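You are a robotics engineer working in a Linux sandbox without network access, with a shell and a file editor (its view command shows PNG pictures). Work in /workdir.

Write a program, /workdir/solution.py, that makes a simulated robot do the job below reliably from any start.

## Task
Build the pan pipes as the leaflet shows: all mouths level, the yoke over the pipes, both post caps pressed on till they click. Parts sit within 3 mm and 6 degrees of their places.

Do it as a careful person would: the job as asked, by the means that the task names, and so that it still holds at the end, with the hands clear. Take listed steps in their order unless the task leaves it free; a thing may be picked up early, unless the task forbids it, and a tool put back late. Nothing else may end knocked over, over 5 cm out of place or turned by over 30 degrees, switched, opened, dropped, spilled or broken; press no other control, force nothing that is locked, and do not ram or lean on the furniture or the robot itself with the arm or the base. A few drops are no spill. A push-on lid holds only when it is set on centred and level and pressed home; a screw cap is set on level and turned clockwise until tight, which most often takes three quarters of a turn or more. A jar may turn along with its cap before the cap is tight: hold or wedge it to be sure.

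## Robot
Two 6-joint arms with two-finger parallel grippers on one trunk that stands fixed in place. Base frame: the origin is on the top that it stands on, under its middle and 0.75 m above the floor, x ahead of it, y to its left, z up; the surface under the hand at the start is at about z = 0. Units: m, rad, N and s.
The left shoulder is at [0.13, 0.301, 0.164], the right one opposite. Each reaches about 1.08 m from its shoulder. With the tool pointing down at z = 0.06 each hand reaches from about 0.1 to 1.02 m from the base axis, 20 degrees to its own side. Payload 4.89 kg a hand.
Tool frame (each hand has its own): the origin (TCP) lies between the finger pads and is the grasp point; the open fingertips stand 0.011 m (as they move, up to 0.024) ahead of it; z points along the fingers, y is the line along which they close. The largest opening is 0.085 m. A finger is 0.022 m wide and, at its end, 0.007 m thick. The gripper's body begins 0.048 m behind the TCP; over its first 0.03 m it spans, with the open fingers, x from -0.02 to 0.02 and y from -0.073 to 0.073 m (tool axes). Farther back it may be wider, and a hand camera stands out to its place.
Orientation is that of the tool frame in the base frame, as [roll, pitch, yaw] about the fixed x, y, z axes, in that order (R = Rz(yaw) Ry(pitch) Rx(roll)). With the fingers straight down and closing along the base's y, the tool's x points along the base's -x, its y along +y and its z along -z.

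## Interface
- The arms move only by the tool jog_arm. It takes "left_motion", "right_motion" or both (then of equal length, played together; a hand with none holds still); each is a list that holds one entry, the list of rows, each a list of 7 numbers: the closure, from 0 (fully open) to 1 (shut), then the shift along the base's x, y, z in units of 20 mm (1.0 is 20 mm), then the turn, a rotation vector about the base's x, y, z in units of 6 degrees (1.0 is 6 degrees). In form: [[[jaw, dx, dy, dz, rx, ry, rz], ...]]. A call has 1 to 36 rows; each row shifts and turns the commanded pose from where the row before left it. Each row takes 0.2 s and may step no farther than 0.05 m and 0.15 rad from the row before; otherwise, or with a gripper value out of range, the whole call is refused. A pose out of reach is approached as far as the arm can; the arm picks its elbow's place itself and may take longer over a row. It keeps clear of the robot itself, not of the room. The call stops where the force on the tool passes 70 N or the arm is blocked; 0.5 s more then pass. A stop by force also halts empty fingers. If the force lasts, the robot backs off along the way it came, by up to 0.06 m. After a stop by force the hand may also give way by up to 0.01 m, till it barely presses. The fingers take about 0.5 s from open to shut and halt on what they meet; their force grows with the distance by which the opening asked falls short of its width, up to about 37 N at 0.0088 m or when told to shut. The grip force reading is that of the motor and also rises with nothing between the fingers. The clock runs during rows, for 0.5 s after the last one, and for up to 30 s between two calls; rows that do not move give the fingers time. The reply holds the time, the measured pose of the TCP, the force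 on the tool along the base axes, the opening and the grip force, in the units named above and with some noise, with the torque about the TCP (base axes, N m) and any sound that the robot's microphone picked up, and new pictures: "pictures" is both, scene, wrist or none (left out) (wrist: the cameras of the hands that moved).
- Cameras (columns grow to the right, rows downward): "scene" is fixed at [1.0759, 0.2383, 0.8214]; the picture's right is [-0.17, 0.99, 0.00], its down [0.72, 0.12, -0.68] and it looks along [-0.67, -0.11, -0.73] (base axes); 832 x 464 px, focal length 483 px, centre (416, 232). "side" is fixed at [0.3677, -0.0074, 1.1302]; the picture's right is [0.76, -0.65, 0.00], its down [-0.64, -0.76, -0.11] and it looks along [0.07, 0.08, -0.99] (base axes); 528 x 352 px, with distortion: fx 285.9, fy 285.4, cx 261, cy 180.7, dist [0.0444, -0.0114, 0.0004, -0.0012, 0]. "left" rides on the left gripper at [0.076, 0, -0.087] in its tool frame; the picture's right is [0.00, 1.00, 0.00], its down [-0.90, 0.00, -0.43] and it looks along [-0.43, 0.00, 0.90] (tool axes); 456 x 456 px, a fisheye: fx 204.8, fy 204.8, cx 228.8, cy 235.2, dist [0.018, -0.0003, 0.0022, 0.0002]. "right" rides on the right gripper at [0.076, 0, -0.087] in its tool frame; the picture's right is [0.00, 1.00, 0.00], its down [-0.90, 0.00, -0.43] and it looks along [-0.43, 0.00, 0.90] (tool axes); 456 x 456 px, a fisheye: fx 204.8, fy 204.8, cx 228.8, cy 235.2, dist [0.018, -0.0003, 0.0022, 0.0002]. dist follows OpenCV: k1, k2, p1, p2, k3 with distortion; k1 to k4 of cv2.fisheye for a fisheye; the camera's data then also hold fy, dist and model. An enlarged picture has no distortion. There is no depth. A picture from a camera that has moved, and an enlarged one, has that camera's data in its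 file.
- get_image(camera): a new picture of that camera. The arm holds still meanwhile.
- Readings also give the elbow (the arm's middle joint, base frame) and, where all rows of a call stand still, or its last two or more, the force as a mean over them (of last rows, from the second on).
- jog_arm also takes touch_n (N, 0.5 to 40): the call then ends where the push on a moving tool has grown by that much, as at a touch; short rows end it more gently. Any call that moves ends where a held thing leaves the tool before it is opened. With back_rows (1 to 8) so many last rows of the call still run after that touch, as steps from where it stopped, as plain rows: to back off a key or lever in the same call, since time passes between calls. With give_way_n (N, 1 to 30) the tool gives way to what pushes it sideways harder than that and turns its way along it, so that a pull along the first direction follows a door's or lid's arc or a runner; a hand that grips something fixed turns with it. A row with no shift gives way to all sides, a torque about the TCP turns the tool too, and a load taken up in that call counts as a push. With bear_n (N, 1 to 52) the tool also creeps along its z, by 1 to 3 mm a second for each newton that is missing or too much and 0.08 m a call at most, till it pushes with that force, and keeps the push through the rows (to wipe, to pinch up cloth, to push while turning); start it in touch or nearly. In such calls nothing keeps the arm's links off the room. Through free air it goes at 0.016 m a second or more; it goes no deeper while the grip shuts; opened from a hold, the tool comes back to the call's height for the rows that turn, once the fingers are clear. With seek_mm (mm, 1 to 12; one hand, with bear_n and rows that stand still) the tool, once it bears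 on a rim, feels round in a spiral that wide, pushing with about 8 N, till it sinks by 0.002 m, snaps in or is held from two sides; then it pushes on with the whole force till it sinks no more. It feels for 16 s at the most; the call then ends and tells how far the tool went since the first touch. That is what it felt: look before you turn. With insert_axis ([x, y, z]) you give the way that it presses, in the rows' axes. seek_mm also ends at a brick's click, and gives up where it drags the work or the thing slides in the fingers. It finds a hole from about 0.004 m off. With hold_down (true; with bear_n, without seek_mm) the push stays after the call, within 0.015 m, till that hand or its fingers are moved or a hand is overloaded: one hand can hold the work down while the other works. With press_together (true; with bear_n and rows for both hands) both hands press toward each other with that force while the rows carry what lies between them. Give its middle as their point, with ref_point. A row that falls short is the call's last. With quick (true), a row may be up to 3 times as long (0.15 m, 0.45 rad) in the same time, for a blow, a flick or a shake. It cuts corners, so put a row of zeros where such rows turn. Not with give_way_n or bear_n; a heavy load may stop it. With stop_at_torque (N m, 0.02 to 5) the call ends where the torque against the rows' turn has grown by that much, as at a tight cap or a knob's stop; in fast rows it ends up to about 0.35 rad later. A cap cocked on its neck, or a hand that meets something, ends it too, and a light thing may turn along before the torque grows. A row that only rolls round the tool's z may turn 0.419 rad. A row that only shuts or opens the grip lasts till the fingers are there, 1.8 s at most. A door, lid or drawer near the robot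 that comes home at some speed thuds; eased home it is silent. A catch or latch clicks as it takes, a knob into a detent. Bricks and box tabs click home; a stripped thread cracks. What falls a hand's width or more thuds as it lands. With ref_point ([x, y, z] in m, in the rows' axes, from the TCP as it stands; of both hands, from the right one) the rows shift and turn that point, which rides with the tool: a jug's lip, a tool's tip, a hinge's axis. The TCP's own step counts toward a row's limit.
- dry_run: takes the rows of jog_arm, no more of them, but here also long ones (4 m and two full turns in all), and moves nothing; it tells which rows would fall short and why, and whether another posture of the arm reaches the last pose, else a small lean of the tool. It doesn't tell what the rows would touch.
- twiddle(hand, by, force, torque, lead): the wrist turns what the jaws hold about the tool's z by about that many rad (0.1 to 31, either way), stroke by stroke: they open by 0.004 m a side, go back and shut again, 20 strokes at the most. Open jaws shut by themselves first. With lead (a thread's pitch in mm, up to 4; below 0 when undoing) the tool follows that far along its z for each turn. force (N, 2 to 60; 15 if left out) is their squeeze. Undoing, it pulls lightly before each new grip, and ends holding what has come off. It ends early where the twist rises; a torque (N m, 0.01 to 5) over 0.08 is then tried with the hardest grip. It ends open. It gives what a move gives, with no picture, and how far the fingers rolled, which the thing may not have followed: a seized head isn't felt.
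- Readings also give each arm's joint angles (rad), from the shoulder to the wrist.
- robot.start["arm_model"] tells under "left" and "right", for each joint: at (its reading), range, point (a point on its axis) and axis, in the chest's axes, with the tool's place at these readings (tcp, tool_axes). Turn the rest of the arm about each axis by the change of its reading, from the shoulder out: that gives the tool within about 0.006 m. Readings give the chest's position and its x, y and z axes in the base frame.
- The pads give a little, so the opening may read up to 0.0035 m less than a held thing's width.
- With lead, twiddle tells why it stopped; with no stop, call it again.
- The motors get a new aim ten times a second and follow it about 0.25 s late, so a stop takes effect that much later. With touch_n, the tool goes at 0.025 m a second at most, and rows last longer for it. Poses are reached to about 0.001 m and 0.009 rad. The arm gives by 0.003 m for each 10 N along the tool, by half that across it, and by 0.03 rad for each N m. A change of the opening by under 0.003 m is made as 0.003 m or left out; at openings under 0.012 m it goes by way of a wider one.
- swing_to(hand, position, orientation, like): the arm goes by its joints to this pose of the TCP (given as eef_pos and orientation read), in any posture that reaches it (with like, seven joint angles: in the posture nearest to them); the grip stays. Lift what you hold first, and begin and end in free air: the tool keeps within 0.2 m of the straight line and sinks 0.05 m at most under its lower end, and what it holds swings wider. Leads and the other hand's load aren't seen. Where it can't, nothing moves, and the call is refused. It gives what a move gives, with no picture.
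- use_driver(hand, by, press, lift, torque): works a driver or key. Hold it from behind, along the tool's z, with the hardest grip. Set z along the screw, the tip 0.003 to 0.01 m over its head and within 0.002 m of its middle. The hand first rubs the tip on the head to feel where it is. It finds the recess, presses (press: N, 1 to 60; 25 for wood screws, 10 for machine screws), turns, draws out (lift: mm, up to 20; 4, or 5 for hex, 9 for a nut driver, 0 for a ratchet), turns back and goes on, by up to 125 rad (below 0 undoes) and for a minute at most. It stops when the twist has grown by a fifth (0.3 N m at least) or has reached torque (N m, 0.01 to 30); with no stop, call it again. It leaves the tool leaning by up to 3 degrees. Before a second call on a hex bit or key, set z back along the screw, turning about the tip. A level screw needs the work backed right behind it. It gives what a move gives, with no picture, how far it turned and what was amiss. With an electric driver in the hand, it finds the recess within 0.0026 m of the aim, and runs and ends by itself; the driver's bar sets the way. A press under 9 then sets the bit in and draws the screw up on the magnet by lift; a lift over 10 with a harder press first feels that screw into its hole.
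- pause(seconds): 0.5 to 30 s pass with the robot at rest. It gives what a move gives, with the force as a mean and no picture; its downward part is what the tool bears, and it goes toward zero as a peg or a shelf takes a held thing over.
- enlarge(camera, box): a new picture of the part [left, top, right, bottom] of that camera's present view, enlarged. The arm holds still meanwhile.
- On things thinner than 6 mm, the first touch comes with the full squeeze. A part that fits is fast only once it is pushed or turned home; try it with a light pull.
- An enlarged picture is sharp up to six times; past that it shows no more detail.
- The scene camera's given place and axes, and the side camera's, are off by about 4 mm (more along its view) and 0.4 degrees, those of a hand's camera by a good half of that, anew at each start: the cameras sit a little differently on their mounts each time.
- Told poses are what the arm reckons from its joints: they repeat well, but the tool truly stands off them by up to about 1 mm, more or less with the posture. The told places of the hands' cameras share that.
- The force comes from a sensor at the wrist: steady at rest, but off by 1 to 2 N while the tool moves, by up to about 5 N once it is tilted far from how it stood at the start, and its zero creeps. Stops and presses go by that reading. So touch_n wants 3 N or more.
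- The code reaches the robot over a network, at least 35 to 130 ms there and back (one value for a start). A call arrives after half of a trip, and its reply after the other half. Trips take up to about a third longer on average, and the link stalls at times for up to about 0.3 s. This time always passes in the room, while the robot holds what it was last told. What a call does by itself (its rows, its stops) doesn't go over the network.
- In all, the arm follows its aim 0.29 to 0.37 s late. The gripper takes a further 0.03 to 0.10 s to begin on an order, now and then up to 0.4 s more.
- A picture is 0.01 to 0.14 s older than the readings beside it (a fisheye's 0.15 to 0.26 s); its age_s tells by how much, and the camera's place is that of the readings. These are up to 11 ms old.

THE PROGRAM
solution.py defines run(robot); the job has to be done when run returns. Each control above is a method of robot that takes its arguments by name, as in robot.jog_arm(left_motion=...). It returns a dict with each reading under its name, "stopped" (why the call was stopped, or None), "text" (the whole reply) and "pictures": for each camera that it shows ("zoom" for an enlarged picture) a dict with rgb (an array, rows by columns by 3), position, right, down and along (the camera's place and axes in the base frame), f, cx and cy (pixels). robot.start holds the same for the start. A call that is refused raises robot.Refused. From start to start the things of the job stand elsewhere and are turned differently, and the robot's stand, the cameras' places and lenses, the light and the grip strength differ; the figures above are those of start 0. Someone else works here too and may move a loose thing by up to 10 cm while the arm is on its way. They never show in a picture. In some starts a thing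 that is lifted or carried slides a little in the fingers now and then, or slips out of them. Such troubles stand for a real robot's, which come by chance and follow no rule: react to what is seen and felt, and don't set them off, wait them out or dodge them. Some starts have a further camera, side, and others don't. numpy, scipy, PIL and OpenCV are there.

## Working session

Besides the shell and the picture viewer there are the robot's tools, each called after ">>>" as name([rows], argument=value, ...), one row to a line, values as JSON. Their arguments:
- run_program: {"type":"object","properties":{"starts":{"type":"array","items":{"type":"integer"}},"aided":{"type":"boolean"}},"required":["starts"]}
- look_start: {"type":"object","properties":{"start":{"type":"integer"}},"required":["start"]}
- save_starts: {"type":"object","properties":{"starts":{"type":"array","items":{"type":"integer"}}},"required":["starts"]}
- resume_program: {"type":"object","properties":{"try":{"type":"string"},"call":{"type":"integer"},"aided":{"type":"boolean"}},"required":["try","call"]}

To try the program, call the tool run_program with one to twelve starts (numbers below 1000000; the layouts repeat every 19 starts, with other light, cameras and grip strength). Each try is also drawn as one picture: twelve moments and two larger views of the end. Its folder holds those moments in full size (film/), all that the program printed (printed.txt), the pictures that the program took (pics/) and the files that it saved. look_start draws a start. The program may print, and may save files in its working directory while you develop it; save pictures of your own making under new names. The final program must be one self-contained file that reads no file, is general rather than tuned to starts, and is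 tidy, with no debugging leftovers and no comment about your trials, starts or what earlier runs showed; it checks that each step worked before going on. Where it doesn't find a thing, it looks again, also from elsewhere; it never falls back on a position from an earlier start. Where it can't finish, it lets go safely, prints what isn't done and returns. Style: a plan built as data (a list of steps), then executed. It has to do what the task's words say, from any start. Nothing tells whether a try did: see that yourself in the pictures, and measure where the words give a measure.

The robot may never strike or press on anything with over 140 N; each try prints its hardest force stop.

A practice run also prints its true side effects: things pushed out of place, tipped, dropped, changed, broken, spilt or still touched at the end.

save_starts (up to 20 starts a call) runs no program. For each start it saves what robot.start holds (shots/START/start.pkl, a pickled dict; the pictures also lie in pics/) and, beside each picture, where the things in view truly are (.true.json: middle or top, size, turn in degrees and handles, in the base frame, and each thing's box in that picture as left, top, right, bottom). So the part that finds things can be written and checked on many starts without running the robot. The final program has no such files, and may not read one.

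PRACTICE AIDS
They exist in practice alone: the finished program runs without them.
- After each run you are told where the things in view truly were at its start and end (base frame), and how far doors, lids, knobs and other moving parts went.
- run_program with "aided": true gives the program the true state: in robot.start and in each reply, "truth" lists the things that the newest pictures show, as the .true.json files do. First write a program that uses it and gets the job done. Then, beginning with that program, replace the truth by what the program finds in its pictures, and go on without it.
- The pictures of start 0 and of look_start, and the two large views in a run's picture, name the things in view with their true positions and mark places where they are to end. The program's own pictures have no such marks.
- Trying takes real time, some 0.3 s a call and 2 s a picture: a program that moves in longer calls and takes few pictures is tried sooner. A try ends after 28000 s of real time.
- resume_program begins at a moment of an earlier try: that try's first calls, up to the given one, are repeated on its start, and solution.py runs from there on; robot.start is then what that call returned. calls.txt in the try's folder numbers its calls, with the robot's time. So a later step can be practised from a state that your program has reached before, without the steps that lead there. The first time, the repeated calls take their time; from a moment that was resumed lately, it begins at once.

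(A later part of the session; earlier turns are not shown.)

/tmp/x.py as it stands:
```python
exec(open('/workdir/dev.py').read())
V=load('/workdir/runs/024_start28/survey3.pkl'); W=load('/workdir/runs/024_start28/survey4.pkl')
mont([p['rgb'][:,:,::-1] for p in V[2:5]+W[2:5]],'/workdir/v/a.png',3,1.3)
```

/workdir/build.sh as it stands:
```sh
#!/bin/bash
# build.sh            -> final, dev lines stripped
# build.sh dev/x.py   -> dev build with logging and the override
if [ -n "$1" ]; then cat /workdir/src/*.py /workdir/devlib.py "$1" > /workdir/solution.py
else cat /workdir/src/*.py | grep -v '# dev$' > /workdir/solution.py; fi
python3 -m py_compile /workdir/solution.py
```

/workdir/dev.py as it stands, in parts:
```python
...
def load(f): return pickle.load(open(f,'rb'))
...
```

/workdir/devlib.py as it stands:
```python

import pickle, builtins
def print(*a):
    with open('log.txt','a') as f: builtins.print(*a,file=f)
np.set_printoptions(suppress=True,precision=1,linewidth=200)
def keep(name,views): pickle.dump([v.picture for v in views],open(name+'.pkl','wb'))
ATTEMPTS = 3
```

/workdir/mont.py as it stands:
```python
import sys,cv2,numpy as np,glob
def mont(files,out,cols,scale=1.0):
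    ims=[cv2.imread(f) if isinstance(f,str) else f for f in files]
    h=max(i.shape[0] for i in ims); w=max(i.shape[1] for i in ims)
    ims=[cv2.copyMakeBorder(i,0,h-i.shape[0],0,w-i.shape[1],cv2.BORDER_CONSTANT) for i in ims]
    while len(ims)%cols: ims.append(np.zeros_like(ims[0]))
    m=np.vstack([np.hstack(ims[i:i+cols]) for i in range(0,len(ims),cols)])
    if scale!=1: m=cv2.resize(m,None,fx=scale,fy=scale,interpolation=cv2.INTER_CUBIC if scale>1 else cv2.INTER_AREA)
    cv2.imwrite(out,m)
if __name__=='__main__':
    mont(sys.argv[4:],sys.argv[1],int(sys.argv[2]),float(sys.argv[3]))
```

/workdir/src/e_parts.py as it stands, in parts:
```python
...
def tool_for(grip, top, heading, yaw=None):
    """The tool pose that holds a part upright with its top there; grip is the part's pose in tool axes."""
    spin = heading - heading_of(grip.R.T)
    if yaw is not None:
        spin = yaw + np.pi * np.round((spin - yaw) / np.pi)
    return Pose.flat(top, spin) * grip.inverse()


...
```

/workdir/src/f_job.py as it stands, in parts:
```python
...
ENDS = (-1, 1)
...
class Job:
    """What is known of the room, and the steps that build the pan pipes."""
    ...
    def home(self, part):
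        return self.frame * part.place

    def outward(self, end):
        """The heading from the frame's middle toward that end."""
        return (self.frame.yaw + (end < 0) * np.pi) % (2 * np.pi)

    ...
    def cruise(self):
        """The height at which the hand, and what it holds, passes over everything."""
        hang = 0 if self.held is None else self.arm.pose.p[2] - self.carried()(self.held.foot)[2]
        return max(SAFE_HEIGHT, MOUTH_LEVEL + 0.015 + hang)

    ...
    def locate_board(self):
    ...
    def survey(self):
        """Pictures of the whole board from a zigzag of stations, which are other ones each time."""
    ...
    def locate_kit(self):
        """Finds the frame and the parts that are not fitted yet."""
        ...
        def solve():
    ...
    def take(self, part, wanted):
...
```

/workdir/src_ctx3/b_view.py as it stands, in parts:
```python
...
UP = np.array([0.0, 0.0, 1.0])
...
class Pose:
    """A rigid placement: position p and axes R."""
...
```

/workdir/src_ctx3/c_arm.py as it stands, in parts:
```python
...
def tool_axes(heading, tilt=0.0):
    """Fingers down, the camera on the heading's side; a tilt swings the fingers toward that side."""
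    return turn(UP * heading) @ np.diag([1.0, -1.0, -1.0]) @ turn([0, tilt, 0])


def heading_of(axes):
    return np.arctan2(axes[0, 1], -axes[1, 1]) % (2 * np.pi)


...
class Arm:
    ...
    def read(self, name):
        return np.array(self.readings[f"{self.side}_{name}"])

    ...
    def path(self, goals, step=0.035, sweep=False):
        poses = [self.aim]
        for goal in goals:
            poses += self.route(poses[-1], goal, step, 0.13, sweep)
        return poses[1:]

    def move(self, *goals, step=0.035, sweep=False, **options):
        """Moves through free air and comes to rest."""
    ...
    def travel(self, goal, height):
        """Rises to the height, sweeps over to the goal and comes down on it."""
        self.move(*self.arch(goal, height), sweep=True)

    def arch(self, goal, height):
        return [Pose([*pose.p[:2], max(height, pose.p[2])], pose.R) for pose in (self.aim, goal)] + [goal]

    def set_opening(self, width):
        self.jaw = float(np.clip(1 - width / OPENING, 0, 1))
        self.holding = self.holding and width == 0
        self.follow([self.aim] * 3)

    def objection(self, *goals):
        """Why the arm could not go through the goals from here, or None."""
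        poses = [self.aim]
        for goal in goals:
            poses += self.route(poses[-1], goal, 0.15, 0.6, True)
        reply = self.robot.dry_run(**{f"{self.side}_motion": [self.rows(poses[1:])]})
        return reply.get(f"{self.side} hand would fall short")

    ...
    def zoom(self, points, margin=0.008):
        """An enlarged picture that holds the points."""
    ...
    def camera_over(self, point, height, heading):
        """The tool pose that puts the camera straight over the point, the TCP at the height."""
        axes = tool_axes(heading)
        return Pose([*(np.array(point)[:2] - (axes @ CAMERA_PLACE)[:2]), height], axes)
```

View /workdir/v/a.png

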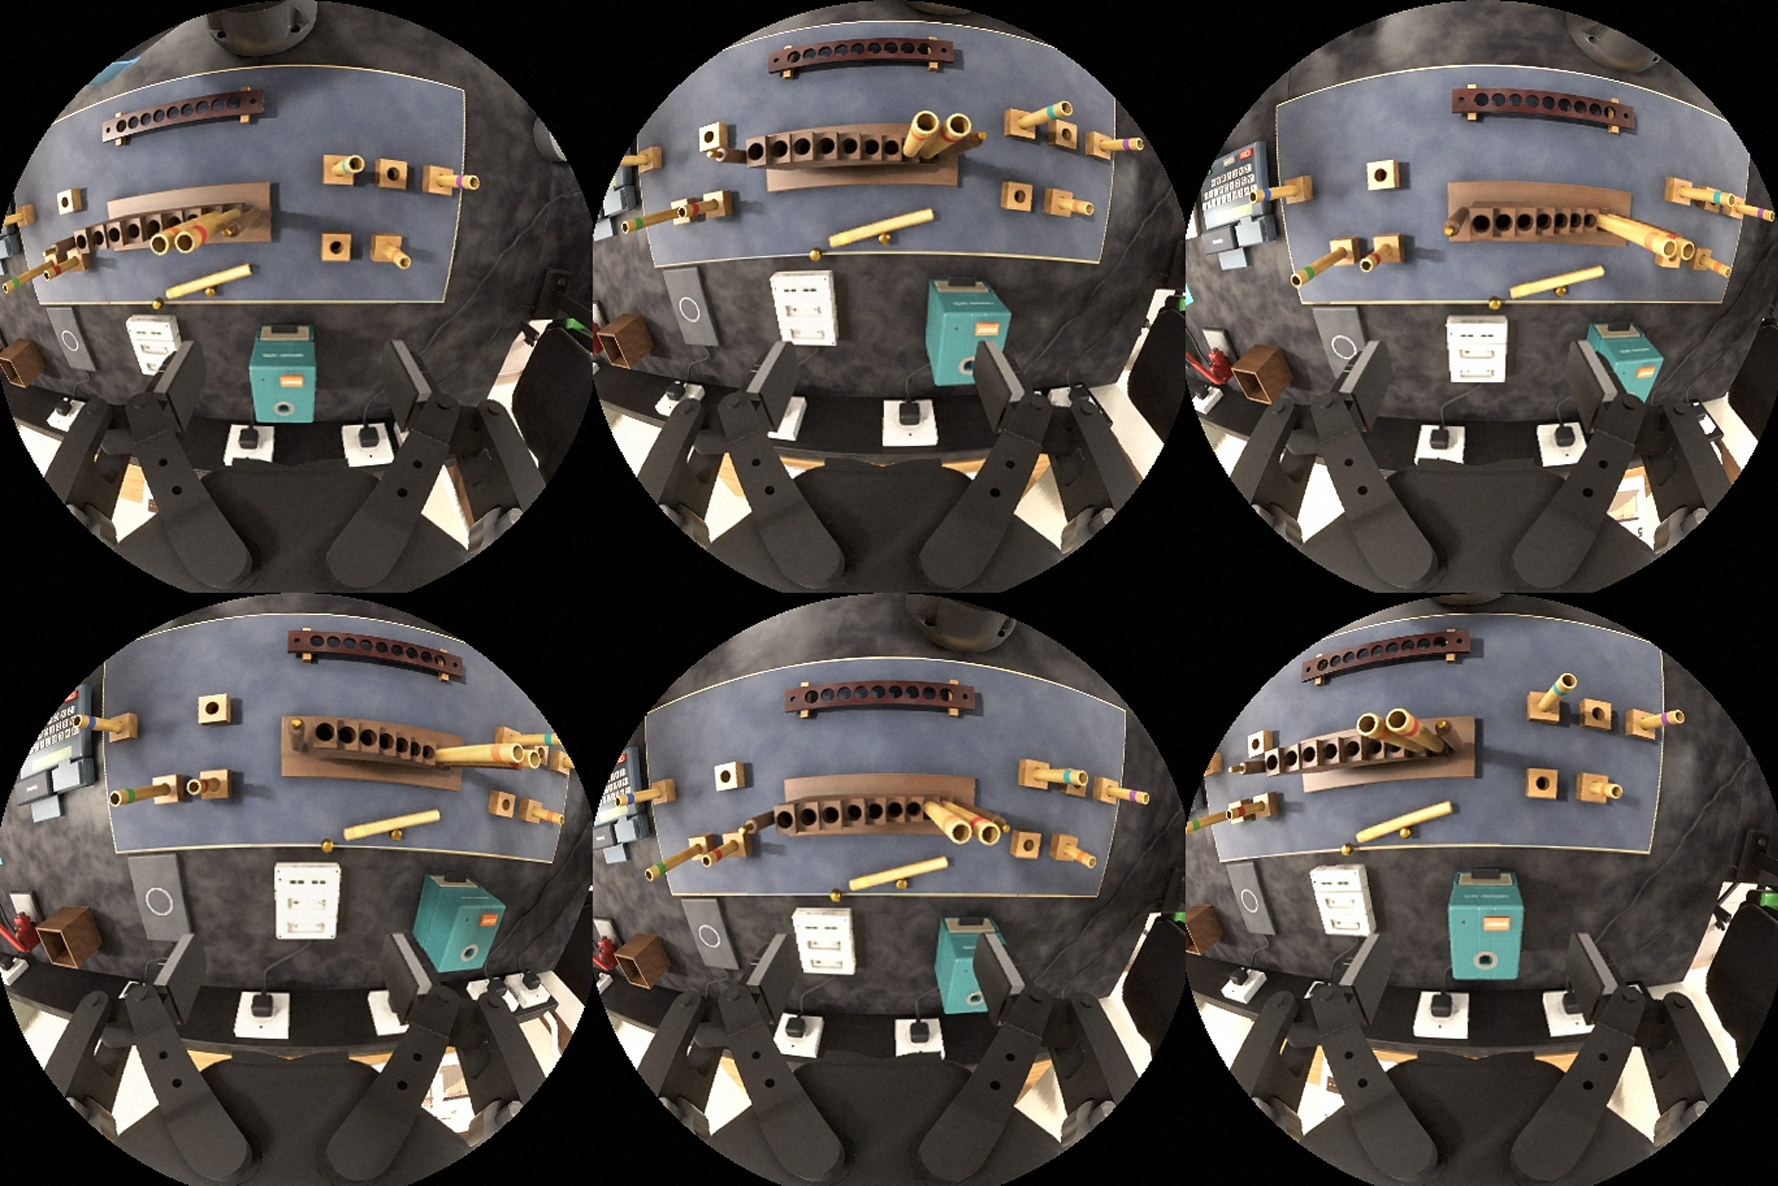

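```bash
cd /workdir
cat > dev/t6.py <<'EOF'
def run(robot):
    import traceback
    job=Job(robot); job.locate_board(); job.locate_kit(); arm=job.arm
    rng=np.random.default_rng(int(robot.start['pictures']['left']['rgb'].sum()))
    def drop(part,goal,heading):
        job.take(part,heading); h=job.cruise()
        poses=arm.path(arm.arch(tool_for(job.grip,goal,heading),h),sweep=True)
        n=rng.integers(3,len(poses)+3); poses+= [poses[-1]]*6
        rows=arm.rows(poses[:n+3])[:36]
        for r in rows[n-1:]: r[0]=0.6 if part is not job.yoke else .4
        arm.readings.update(robot.jog_arm(left_motion=[rows])); arm.aim=poses[len(rows)-1]; arm.holding=False; job.held=None; arm.jaw=rows[-1][0]
        print('DROP',part.name,n,len(poses)-6,poses[min(n,len(poses)-1)].p*1000); part.pose=None
        arm.move(Pose([*arm.aim.p[:2],max(.26,arm.aim.p[2])],arm.aim.R))
    def attempt(f,*a):
        try: f(*a)
        except Trouble as t: print('T',t); job.held=None; arm.holding=False; arm.set_opening(.04); arm.move(Pose([*arm.aim.p[:2],max(.26,arm.aim.p[2])],arm.aim.R))
    for e in ENDS: attempt(drop,job.caps[e],job.home(job.caps[e]).p+UP*.03,job.outward(e))
    for i,p in enumerate(job.pipes):
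        if rng.random()<.6: attempt(drop,p,job.home(p).p+UP*(p.height+.015),job.outward(1))
        else: attempt(job.fit_pipe,i)
    attempt(drop,job.yoke,job.frame((0,0,.22)),heading_of(tool_axes(job.outward(-1 if job.board.p[1]>.28 else 1))))
    arm.jaw=0
    T={}
    def note(r):
        for t in r.get('truth',[]) if isinstance(r.get('truth'),list) else r.get('truth',{}).get('things',[]):
            T[(t['name'],tuple(np.round(t['centre'],2)))]=t
    V=job.survey(); note(robot.get_image(camera='scene')); 
    for y in (-.25,.25):
        arm.travel(arm.camera_over(job.board.p+(0,y,0),.33,np.pi),.3); note(robot.get_image(camera='left'))
    Z=[]
    for t in list(T.values()):
        if not(t['name'].endswith(' pipe') or t['name'] in('post cap','pipe yoke')): continue
        print(t['name'],np.array(t['centre'])*1000,t['yaw'],t['tilt'],t['size'])
        c=np.array(t['centre']); 
        if c[2]<-.1 or (t['name'].endswith(' pipe') and t['tilt']<5) or 'yoke' in t['name']: continue
        half=max(t['size'])/2; zs=[]
        for a in np.radians(t['yaw']+np.array([0,90,180,270])):
            g=arm.camera_over(c+(half+.12)*np.array([np.cos(a),np.sin(a),0]),.26,np.pi)
            if arm.solve(g) is None or arm.objection(*arm.arch(g,.26)): continue
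            arm.travel(g,.26); zs.append(arm.zoom(c,half+.015).picture)
        Z.append((t,zs))
    pickle.dump((list(T.values()),Z,[v.picture for v in V],arm.lens.error,arm.lens.gain,job.board.p,job.board.R,job.frame.p,job.frame.R,job.stands,[p.fitted for p in job.pipes]),open('drops.pkl','wb'))
EOF
./build.sh dev/t6.py; sed -n '/STEP 11/,/STEP 12/p' runs/024_start50/log.txt | cut -c1-150
```

```text
STEP 11 lay the yoke over the pipes 355.3
 grasp yoke 90 22 0.92 9.0
  yoke [215.1 310.5  28.8] -89.94533116373562 1.0305916111053606 0.85
  yoke [215.1 310.2  29.8] -90.05851808133292 1.185395691092681 0.86
 width 0.0319 44.9 [0.4 0.9 0.1]
 held 19 [-0.4 -0.1 -0.6] [-0.1  2.6  0.8] [-0.4 -0.1 -0.6] 0.92 0.0319 0 0
  frame [-0.2 -0.8  0. ] 0.84
 held 20 [ 1.5 -0.5 -0.1] [-0.1 53.5 -5.8] [ 1.1 -0.5 -0.1] 0.76 0.0319 0 0.05
 miss [-0.5 -0.   0. ]
 lower [360.  309.7 165.2] stopped in row 16 (l [-0.6 -0.2  0.7] [ 4. -7.  0.]
 stir [359.8 309.5 165.2] None [-0.5  0.5  3. ]
 lower [359.7 309.5 165.2] stopped in row 2 (le [-0.1  0.5  0.6] [-8.  2.  4.]
 stir [359.8 309.2 165.2] None [-1.3  0.8  3.2]
 lower [359.7 309.2 165.2] stopped in row 2 (le [0.3 0.1 0.4] [11.  0. -2.]
 stir [360.4 309.8 165.1] None [-1.3 -1.   3.3]
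 lower [360.3 309.8 165.1] stopped in row 2 (le [-0.3  0.3  0.7] [1. 0. 5.]
Trying to lay the yoke over the pipes: the yoke did not go over the pipes.
find frame [360.  309.8   0. ] -89.91128574546906 0.1318305
frame [360.3 310.    0. ] -90.02227938070249 0.89
 held 21 [ 0.2  0.5 -0.2] [-0.   5.  10.2] [ 0.2  0.5 -0.2] 0.79 0.0319 0 0
  frame [-0.   0.3  0. ] 0.85
 held 22 [-0.   0.  -4.3] [ 0.3 48.  -4.5] [-0.4  0.  -4.3] 0.78 0.0319 0 0.05
 miss [ 0.1 -0.1  0. ]
 lower [360.  309.8 161.7] None [-0.9 -0.3  0.2] [-19.  -2.  -3.]
  yoke [360.4 309.7 161.5] -90.19384344502906 0.10446481039769089 0.73
STEP 12 put on the first cap 450.7
```

>>> run_program(starts=[3,2,9,16], aided=true)

```text
start 3: the program ran to its end; ended at 459 s after 272 calls; force stops 0; side effects: none; picture: runs/025_start3/film.png
truly, at the start (base frame, m): do pipe middle [0.405, 0.32, 0.096], turned -90.0 degrees; re pipe middle [0.305, -0.1, 0.087], turned -90.0 degrees; mi pipe middle [0.305, 0.39, 0.079], turned -90.0 degrees; fa pipe middle [0.405, -0.17, 0.075], turned -90.0 degrees; sol pipe middle [0.305, 0.32, 0.069], turned -90.0 degrees; la pipe middle [0.305, -0.24, 0.063], turned -90.0 degrees; si pipe middle [0.305, 0.46, 0.057], turned -90.0 degrees; high do pipe middle [0.405, -0.1, 0.055], turned -90.0 degrees; high re pipe middle [0.405, 0.39, 0.051], turned -90.0 degrees; pipe yoke middle [0.215, 0.11, 0.025], turned -90.0 degrees; post cap middle [0.429, 0.471, 0.017], turned 3.0 degrees; post cap middle [0.473, -0.117, 0.017], turned -149.0 degrees; pan pipe frame middle [0.36, 0.11, 0.09], turned -90.0 degrees; pan pipe work board middle [0.325, 0.11, 0.016], turned -90.0 degrees; electric pencil sharpener start key middle [0.555, 0.262, 0.112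], slid to -0.0 (shut 0.0, open 0.003); battery charger middle [0.578, 0.02, 0.014], turned -90.0 degrees
truly, at the end (base frame, m): do pipe middle [0.437, 0.329, 0.017], turned 167.0 degrees; re pipe middle [0.304, -0.101, 0.087], turned -88.0 degrees; mi pipe middle [0.297, 0.397, 0.079], turned -56.0 degrees; fa pipe middle [0.359, 0.131, 0.131], turned -90.0 degrees; sol pipe middle [0.249, 0.226, 0.017], turned -179.0 degrees; la pipe middle [0.36, 0.089, 0.143], turned -109.0 degrees; si pipe middle [0.36, 0.069, 0.149], turned -108.0 degrees; high do pipe middle [0.388, -0.031, 0.055], turned -90.0 degrees; high re pipe middle [0.409, 0.132, 0.051], turned -90.0 degrees; pipe yoke middle [0.274, 0.103, 0.013], turned -92.0 degrees; post cap middle [0.444, 0.288, 0.017], turned 149.0 degrees; post cap middle [0.464, -0.032, 0.017], turned 170.0 degrees; electric pencil sharpener start key middle [0.555, 0.262, 0.112], slid to -0.0 (shut 0.0, open 0.003); electric pencil sharpener middle [0.59, 0.25, 0.055], turned -90.0 degrees; battery charger middle [0.578, 0.02, 0.014], turned -90.0 degrees; electric pencil sharpener plug middle [0.745, 0.18, 0.075], turned -90.0 degrees
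truly, parts that move: electric pencil sharpener start key slides from 0 (shut) to 3 (open) mm: -0 at the start, -0 to -0 on the way, -0 at the end; bar lamp arm turns from 0 (shut) to 50 (open) degrees: -0 at the start, -0 to -0 on the way, -0 at the end; electric pencil sharpener shavings drawer slides from 0 (shut) to 70 (open) mm: 0 at the start, 0 to 0 on the way, 0 at the end; label printer battery cover turns from 0 (shut) to 115 (open) degrees: 0 at the start, 0 to 0 on the way, 0 at the end; label printer letter q key slides from 0 (shut) to 3 (open) mm: -0 at the start, -0 to -0 on the way, -0 at the end; label printer letter w key slides from 0 (shut) to 3 (open) mm: -0 at the start, -0 to -0 on the way, -0 at the end; label printer letter a key slides from 0 (shut) to 3 (open) mm: -0 at the start, -0 to -0 on the way, -0 at the end; card terminal six key slides from 0 (shut) to 3 (open) mm: -0 at the start, -0 to -0 on the way, -0 at the end

start 2: the program ran to its end; ended at 468 s after 282 calls; force stops 0; side effects: none; picture: runs/025_start2/film.png
truly, at the start (base frame, m): do pipe middle [0.405, 0.47, 0.096], turned -90.0 degrees; re pipe middle [0.305, 0.05, 0.087], turned -90.0 degrees; mi pipe middle [0.305, 0.54, 0.079], turned -90.0 degrees; fa pipe middle [0.405, -0.02, 0.075], turned -90.0 degrees; sol pipe middle [0.305, 0.47, 0.069], turned -90.0 degrees; la pipe middle [0.305, -0.09, 0.063], turned -90.0 degrees; si pipe middle [0.305, 0.61, 0.057], turned -90.0 degrees; high do pipe middle [0.405, 0.05, 0.055], turned -90.0 degrees; high re pipe middle [0.405, 0.54, 0.051], turned -90.0 degrees; pipe yoke middle [0.215, 0.26, 0.025], turned -90.0 degrees; post cap middle [0.436, 0.494, 0.017], turned -14.0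 degrees; post cap middle [0.359, -0.053, 0.017], turned -99.0 degrees; bar lamp arm middle [0.475, 1.046, 0.322], turned to -0.0 degrees (shut 0.0, open 50.0); bar lamp middle [0.475, 0.945, 0.142], turned 0.0 degrees; bar lamp switch middle [0.44, 0.945, 0.023], turned to -0.0 degrees (shut 0.0, open 24.0); headphones middle [0.122, 0.895, 0.02], turned 100.0 degrees
truly, at the end (base frame, m): do pipe middle [0.36, 0.342, 0.11], turned -90.0 degrees; re pipe middle [0.298, 0.044, 0.087], turned -72.0 degrees; mi pipe middle [0.357, 0.304, 0.127], turned -87.0 degrees; fa pipe middle [0.404, -0.02, 0.075], turned -89.0 degrees; sol pipe middle [0.408, 0.286, 0.057], turned 54.0 degrees; la pipe middle [0.36, 0.24, 0.143], turned -101.0 degrees; si pipe middle [0.488, 0.342, 0.017], turned -93.0 degrees; high do pipe middle [0.405, 0.05, 0.055], turned -81.0 degrees; high re pipe middle [0.405, 0.54, 0.051], turned -99.0 degrees; pipe yoke middle [0.323, 0.241, 0.086], turned 45.0 degrees; post cap middle [0.409, 0.154, 0.017], turned -3.0 degrees; post cap middle [0.333, 0.039, 0.017], turned -97.0 degrees; pan pipe frame middle [0.36, 0.26, 0.09], turned -90.0 degrees; rubber stamp middle [0.23, -0.9, 0.034], turned -90.0 degrees; pan pipe work board middle [0.325, 0.26, 0.016], turned -90.0 degrees; label printer letter z key middle [0.249, -0.192, 0.026], slid to -0.0 (shut 0.0, open 0.003)
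truly, parts that move: bar lamp arm turns from 0 (shut) to 50 (open) degrees: -0 at the start, -0 to -0 on the way, -0 at the end; bar lamp switch turns from 0 (shut) to 24 (open) degrees: -0 at the start, -0 to -0 on the way, -0 at the end; electric pencil sharpener start key slides from 0 (shut) to 3 (open) mm: -0 at the start, -0 to -0 on the way, -0 at the end; electric pencil sharpener shavings drawer slides from 0 (shut) to 70 (open) mm: 0 at the start, 0 to 0 on the way, 0 at the end; label printer battery cover turns from 0 (shut) to 115 (open) degrees: 0 at the start, 0 to 0 on the way, 0 at the end; label printer letter q key slides from 0 (shut) to 3 (open) mm: -0 at the start, -0 to -0 on the way, -0 at the end; label printer letter w key slides from 0 (shut) to 3 (open) mm: -0 at the start, -0 to -0 on the way, -0 at the end; label printer letter a key slides from 0 (shut) to 3 (open) mm: -0 at the start, -0 to -0 on the way, -0 at the end

start 9: the program ran to its end; ended at 443 s after 276 calls; force stops 0; side effects: none; picture: runs/025_start9/film.png
truly, at the start (base frame, m): do pipe middle [0.405, 0.52, 0.096], turned -90.0 degrees; re pipe middle [0.305, 0.1, 0.087], turned -90.0 degrees; mi pipe middle [0.305, 0.59, 0.079], turned -90.0 degrees; fa pipe middle [0.405, 0.03, 0.075], turned -90.0 degrees; sol pipe middle [0.305, 0.52, 0.069], turned -90.0 degrees; la pipe middle [0.305, -0.04, 0.063], turned -90.0 degrees; si pipe middle [0.305, 0.66, 0.057], turned -90.0 degrees; high do pipe middle [0.405, 0.1, 0.055], turned -90.0 degrees; high re pipe middle [0.405, 0.59, 0.051], turned -90.0 degrees; pipe yoke middle [0.215, 0.31, 0.025], turned -90.0 degrees; post cap middle [0.471, 0.341, 0.017], turned 36.0 degrees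; post cap middle [0.491, 0.246, 0.017], turned -164.0 degrees; bar lamp arm middle [0.475, 1.096, 0.322], turned to -0.0 degrees (shut 0.0, open 50.0); headphones middle [0.122, 0.945, 0.02], turned 100.0 degrees; label printer battery cover middle [0.351, -0.155, 0.032], turned to 0.0 degrees (shut 0.0, open 115.0); label printer letter q key middle [0.285, -0.132, 0.026], slid to -0.0 (shut 0.0, open 0.003)
truly, at the end (base frame, m): do pipe middle [0.497, 0.424, 0.017], turned 35.0 degrees; re pipe middle [0.51, 0.455, 0.024], turned 170.0 degrees; mi pipe middle [0.36, 0.351, 0.127], turned -90.0 degrees; fa pipe middle [0.36, 0.331, 0.131], turned -90.0 degrees; sol pipe middle [0.36, 0.31, 0.137], turned -90.0 degrees; la pipe middle [0.345, 0.034, 0.063], turned -89.0 degrees; si pipe middle [0.36, 0.269, 0.149], turned -90.0 degrees; high do pipe middle [0.36, 0.248, 0.151], turned -91.0 degrees; high re pipe middle [0.42, 0.547, 0.051], turned -91.0 degrees; pipe yoke middle [0.359, 0.311, 0.168], turned -91.0 degrees; post cap middle [0.27, 0.365, 0.017], turned -114.0 degrees; post cap middle [0.492, 0.246, 0.017], turned -165.0 degrees; electric pencil sharpener start key middle [0.555, 0.462, 0.112], slid to -0.0 (shut 0.0, open 0.003); electric pencil sharpener middle [0.59, 0.45, 0.055], turned -90.0 degrees; electric pencil sharpener shavings drawer middle [0.579, 0.45, 0.019], slid to -0.0 (shut 0.0, open 0.07); electric pencil sharpener plug middle [0.745, 0.38, 0.075], turned -90.0 degrees
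truly, parts that move: bar lamp arm turns from 0 (shut) to 50 (open) degrees: -0 at the start, -0 to -0 on the way, -0 at the end; label printer battery cover turns from 0 (shut) to 115 (open) degrees: 0 at the start, 0 to 0 on the way, 0 at the end; label printer letter q key slides from 0 (shut) to 3 (open) mm: -0 at the start, -0 to -0 on the way, -0 at the end; electric pencil sharpener start key slides from 0 (shut) to 3 (open) mm: -0 at the start, -0 to -0 on the way, -0 at the end; electric pencil sharpener shavings drawer slides from 0 (shut) to 70 (open) mm: 0 at the start, 0 to 0 on the way, -0 at the end; label printer letter w key slides from 0 (shut) to 3 (open) mm: -0 at the start, -0 to -0 on the way, -0 at the end; label printer letter a key slides from 0 (shut) to 3 (open) mm: -0 at the start, -0 to -0 on the way, -0 at the end; label printer letter z key slides from 0 (shut) to 3 (open) mm: -0 at the start, -0 to -0 on the way, -0 at the end

start 16: the program ran to its end; ended at 477 s after 296 calls; force stops 0; side effects: none; picture: runs/025_start16/film.png
truly, at the start (base frame, m): do pipe middle [0.405, 0.37, 0.096], turned -90.0 degrees; re pipe middle [0.305, -0.05, 0.087], turned -90.0 degrees; mi pipe middle [0.305, 0.44, 0.079], turned -90.0 degrees; fa pipe middle [0.405, -0.12, 0.075], turned -90.0 degrees; sol pipe middle [0.305, 0.37, 0.069], turned -90.0 degrees; la pipe middle [0.305, -0.19, 0.063], turned -90.0 degrees; si pipe middle [0.305, 0.51, 0.057], turned -90.0 degrees; high do pipe middle [0.405, -0.05, 0.055], turned -90.0 degrees; high re pipe middle [0.405, 0.44, 0.051], turned -90.0 degrees; pipe yoke middle [0.215, 0.16, 0.025], turned -90.0 degrees; post cap middle [0.435, 0.164, 0.017], turned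 51.0 degrees; post cap middle [0.249, -0.012, 0.017], turned 6.0 degrees; pan pipe frame middle [0.36, 0.16, 0.09], turned -90.0 degrees; electric pencil sharpener start key middle [0.555, 0.312, 0.112], slid to -0.0 (shut 0.0, open 0.003); pan pipe work board middle [0.325, 0.16, 0.016], turned -90.0 degrees; battery charger middle [0.578, 0.07, 0.014], turned -90.0 degrees
truly, at the end (base frame, m): do pipe middle [0.464, 0.196, 0.017], turned 165.0 degrees; re pipe middle [0.251, 0.076, 0.017], turned -123.0 degrees; mi pipe middle [0.36, 0.201, 0.127], turned -90.0 degrees; fa pipe middle [0.512, 0.165, 0.021], turned 34.0 degrees; sol pipe middle [0.36, 0.16, 0.137], turned -107.0 degrees; la pipe middle [0.36, 0.139, 0.143], turned -90.0 degrees; si pipe middle [0.399, 0.317, 0.057], turned -91.0 degrees; high do pipe middle [0.36, 0.099, 0.151], turned -90.0 degrees; high re pipe middle [0.456, 0.092, 0.017], turned -89.0 degrees; pipe yoke middle [0.361, 0.16, 0.159], turned -90.0 degrees; post cap middle [0.479, 0.149, 0.017], turned 63.0 degrees; post cap middle [0.35, 0.298, 0.017], turned 10.0 degrees; electric pencil sharpener start key middle [0.555, 0.312, 0.112], slid to -0.0 (shut 0.0, open 0.003); pan pipe frame middle [0.36, 0.16, 0.09], turned -90.0 degrees; electric pencil sharpener middle [0.59, 0.3, 0.055], turned -90.0 degrees; pan pipe work board middle [0.325, 0.16, 0.016], turned -90.0 degrees
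truly, parts that move: electric pencil sharpener start key slides from 0 (shut) to 3 (open) mm: -0 at the start, -0 to -0 on the way, -0 at the end; card terminal three key slides from 0 (shut) to 3 (open) mm: -0 at the start, -0 to -0 on the way, -0 at the end; card terminal six key slides from 0 (shut) to 3 (open) mm: -0 at the start, -0 to -0 on the way, -0 at the end; electric pencil sharpener shavings drawer slides from 0 (shut) to 70 (open) mm: 0 at the start, 0 to 0 on the way, 0 at the end; label printer battery cover turns from 0 (shut) to 115 (open) degrees: 0 at the start, 0 to 0 on the way, 0 at the end; label printer letter q key slides from 0 (shut) to 3 (open) mm: -0 at the start, -0 to -0 on the way, -0 at the end; label printer letter w key slides from 0 (shut) to 3 (open) mm: -0 at the start, -0 to -0 on the way, -0 at the end; label printer letter a key slides from 0 (shut) to 3 (open) mm: -0 at the start, -0 to -0 on the way, -0 at the end
```

```bash
cd /workdir && for d in runs/025*; do echo == $d; grep -E '^(DROP|T |Trace|.*Error|post cap|pipe yoke|[a-z ]* pipe \[)' $d/log.txt | awk '!/\] -?[0-9.]+ 0 /' | cut -c1-110; done; cat > /tmp/x.py <<'EOF'
exec(open('/workdir/dev.py').read())
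ims=[]
for d in sorted(glob.glob('/workdir/runs/025*')):
    T,Z,V,*_=load(d+'/drops.pkl'); ims.append(V[3]['rgb'][:300,:,::-1])
mont(ims,'/workdir/v/a.png',2,1.9)
EOF
python3 /tmp/x.py
```

```text
== runs/025_start16
DROP post cap 20 20 [360.4 266.  220.6]
DROP post cap 4 18 [435.2 164.5 195.9]
DROP do pipe 11 11 [361.3 241.9 374.4]
DROP re pipe 10 17 [359.   89.8 356.2]
DROP fa pipe 15 17 [360.2 180.2 332.1]
DROP si pipe 15 22 [400.1 274.  295.6]
DROP high re pipe 19 20 [359.9  78.2 282.2]
DROP yoke 13 13 [360.8 159.9 225.9]
do pipe [464. 196.  17.] 165.0 90 [0.016, 0.016, 0.174]
re pipe [251.  76.  17.] -123.0 90 [0.016, 0.016, 0.156]
fa pipe [512. 165.  21.] 34.0 102 [0.016, 0.016, 0.133]
high re pipe [456.  92.  17.] -89.0 90 [0.016, 0.016, 0.083]
post cap [479. 149.  17.] 63.0 90 [0.016, 0.016, 0.015]
post cap [350. 298.  17.] 10.0 90 [0.016, 0.016, 0.015]
== runs/025_start2
DROP post cap 11 25 [413.9  84.1 260. ]
DROP post cap 15 20 [397.5 216.8 260. ]
DROP re pipe 5 17 [304.9  49.8 355.4]
DROP fa pipe 3 17 [404.9 -20.1 264.6]
DROP sol pipe 16 15 [359.4 259.4 318.5]
DROP si pipe 16 20 [385.  282.6 295.7]
DROP high do pipe 3 12 [405.1  49.4 223.9]
DROP high re pipe 4 19 [405.2 539.9 248.9]
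DROP yoke 25 33 [323.9 253.6 260. ]
re pipe [298.  44.  87.] -72.0 8 [0.016, 0.016, 0.156]
mi pipe [357. 304. 127.] -87.0 5 [0.016, 0.016, 0.14]
sol pipe [408. 286.  57.] 54.0 136 [0.016, 0.016, 0.119]
si pipe [488. 342.  17.] -93.0 90 [0.016, 0.016, 0.097]
pipe yoke [323. 241.  86.] 45.0 58 [0.236, 0.032, 0.008]
post cap [409. 154.  17.] -3.0 90 [0.016, 0.016, 0.015]
post cap [333.  39.  17.] -97.0 90 [0.016, 0.016, 0.015]
== runs/025_start3
DROP post cap 13 17 [377.3 244.1 260. ]
DROP post cap 13 14 [359.6   4.6 218.5]
DROP do pipe 8 11 [373.7 222.5 374.5]
DROP re pipe 7 16 [332.5 -37.8 355.9]
DROP mi pipe 7 16 [331.3 348.2 339.6]
DROP sol pipe 8 14 [343.1 239.7 318.6]
DROP high do pipe 9 12 [370.2  19.9 291.3]
DROP high re pipe 16 20 [391.   85.7 281.9]
DROP yoke 10 13 [329.2 105.  260. ]
do pipe [437. 329.  17.] 167.0 90 [0.016, 0.016, 0.174]
mi pipe [297. 397.  79.] -56.0 9 [0.016, 0.016, 0.14]
sol pipe [249. 226.  17.] -179.0 90 [0.016, 0.016, 0.119]
post cap [444. 288.  17.] 149.0 90 [0.016, 0.016, 0.015]
post cap [464. -32.  17.] 170.0 90 [0.016, 0.016, 0.015]
== runs/025_start9
DROP post cap 15 14 [359.4 416.3 219.1]
DROP post cap 7 14 [464.9 233.7 260. ]
DROP do pipe 10 12 [359.  392.6 373.9]
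DROP re pipe 17 17 [359.5 371.9 355.8]
DROP la pipe 9 19 [358.6  74.7 306.8]
DROP high re pipe 8 19 [430.2 495.3 282.4]
DROP yoke 14 13 [360.1 305.5 227.5]
do pipe [497. 424.  17.] 35.0 96 [0.016, 0.016, 0.174]
re pipe [510. 455.  24.] 170.0 102 [0.016, 0.016, 0.156]
high do pipe [360. 248. 151.] -91.0 1 [0.016, 0.016, 0.092]
pipe yoke [359. 311. 168.] -91.0 5 [0.236, 0.032, 0.008]
post cap [270. 365.  17.] -114.0 90 [0.016, 0.016, 0.015]
```

View /workdir/v/a.png

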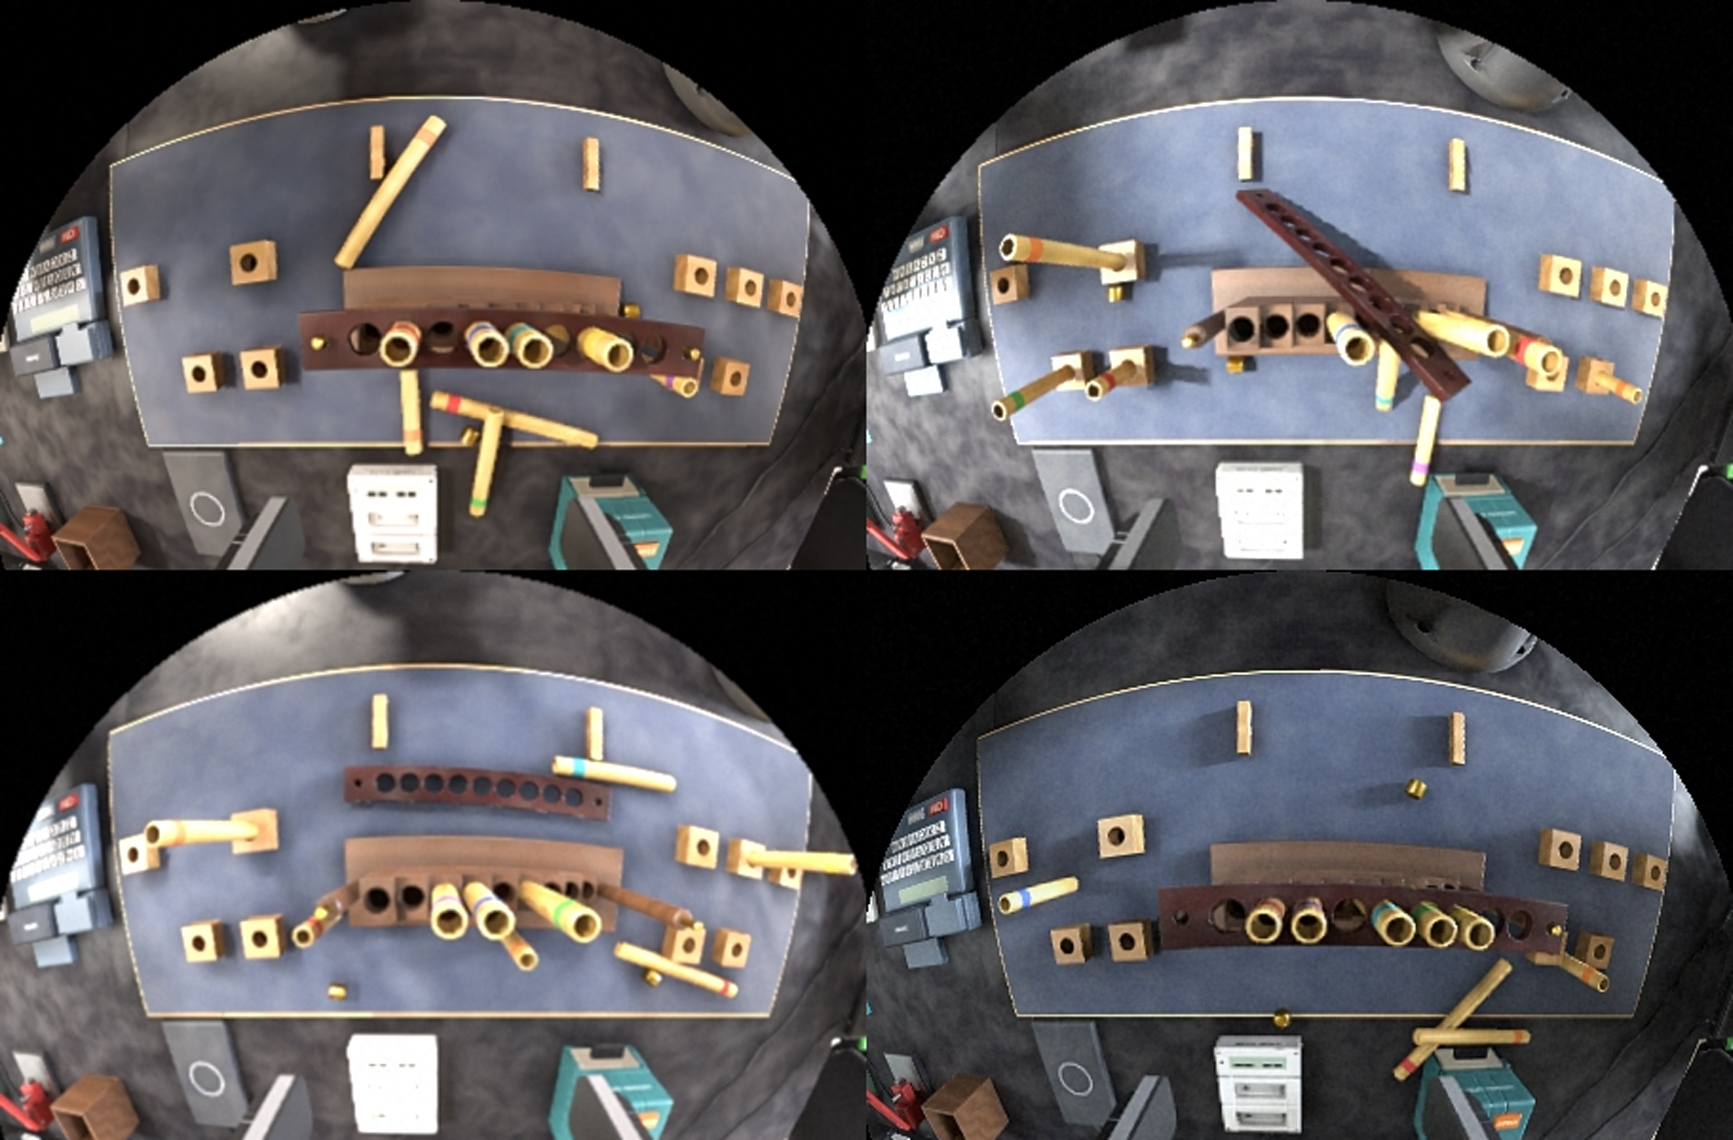

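```bash
cd /workdir
cat > /tmp/x.py <<'EOF'
exec(open('/workdir/dev.py').read())
ims=[]
for d in sorted(glob.glob('/workdir/runs/025*')):
    T,Z,V,err,gain,*_=load(d+'/drops.pkl')
    for t,zs in Z:
        if t['tilt']<80: continue
        print(d[-8:],t['name'],t['yaw'],len(zs),[k for k in t if k not in('name','centre','size','yaw','tilt','box','foot_top_z')])
        if t['name'] in ('do pipe','si pipe','post cap') and len(ims)<32: ims+=[cv2.resize(z['rgb'][:,:,::-1],(230,230),interpolation=cv2.INTER_AREA) for z in (zs*2)[:4]]
mont(ims,'/workdir/v/a.png',8)
EOF
python3 /tmp/x.py
```

```text
_start16 do pipe 165.0 4 []
_start16 re pipe -123.0 4 []
_start16 fa pipe 34.0 4 []
_start16 high re pipe -89.0 4 []
_start16 post cap 63.0 4 []
_start16 post cap 10.0 4 []
5_start2 sol pipe 54.0 4 []
5_start2 si pipe -93.0 4 []
5_start2 post cap -3.0 4 []
5_start2 post cap -97.0 4 []
5_start3 do pipe 167.0 4 []
5_start3 sol pipe -179.0 4 []
5_start3 post cap 149.0 4 []
5_start3 post cap 170.0 4 []
5_start9 do pipe 35.0 4 []
5_start9 re pipe 170.0 4 []
5_start9 post cap -114.0 3 []
```

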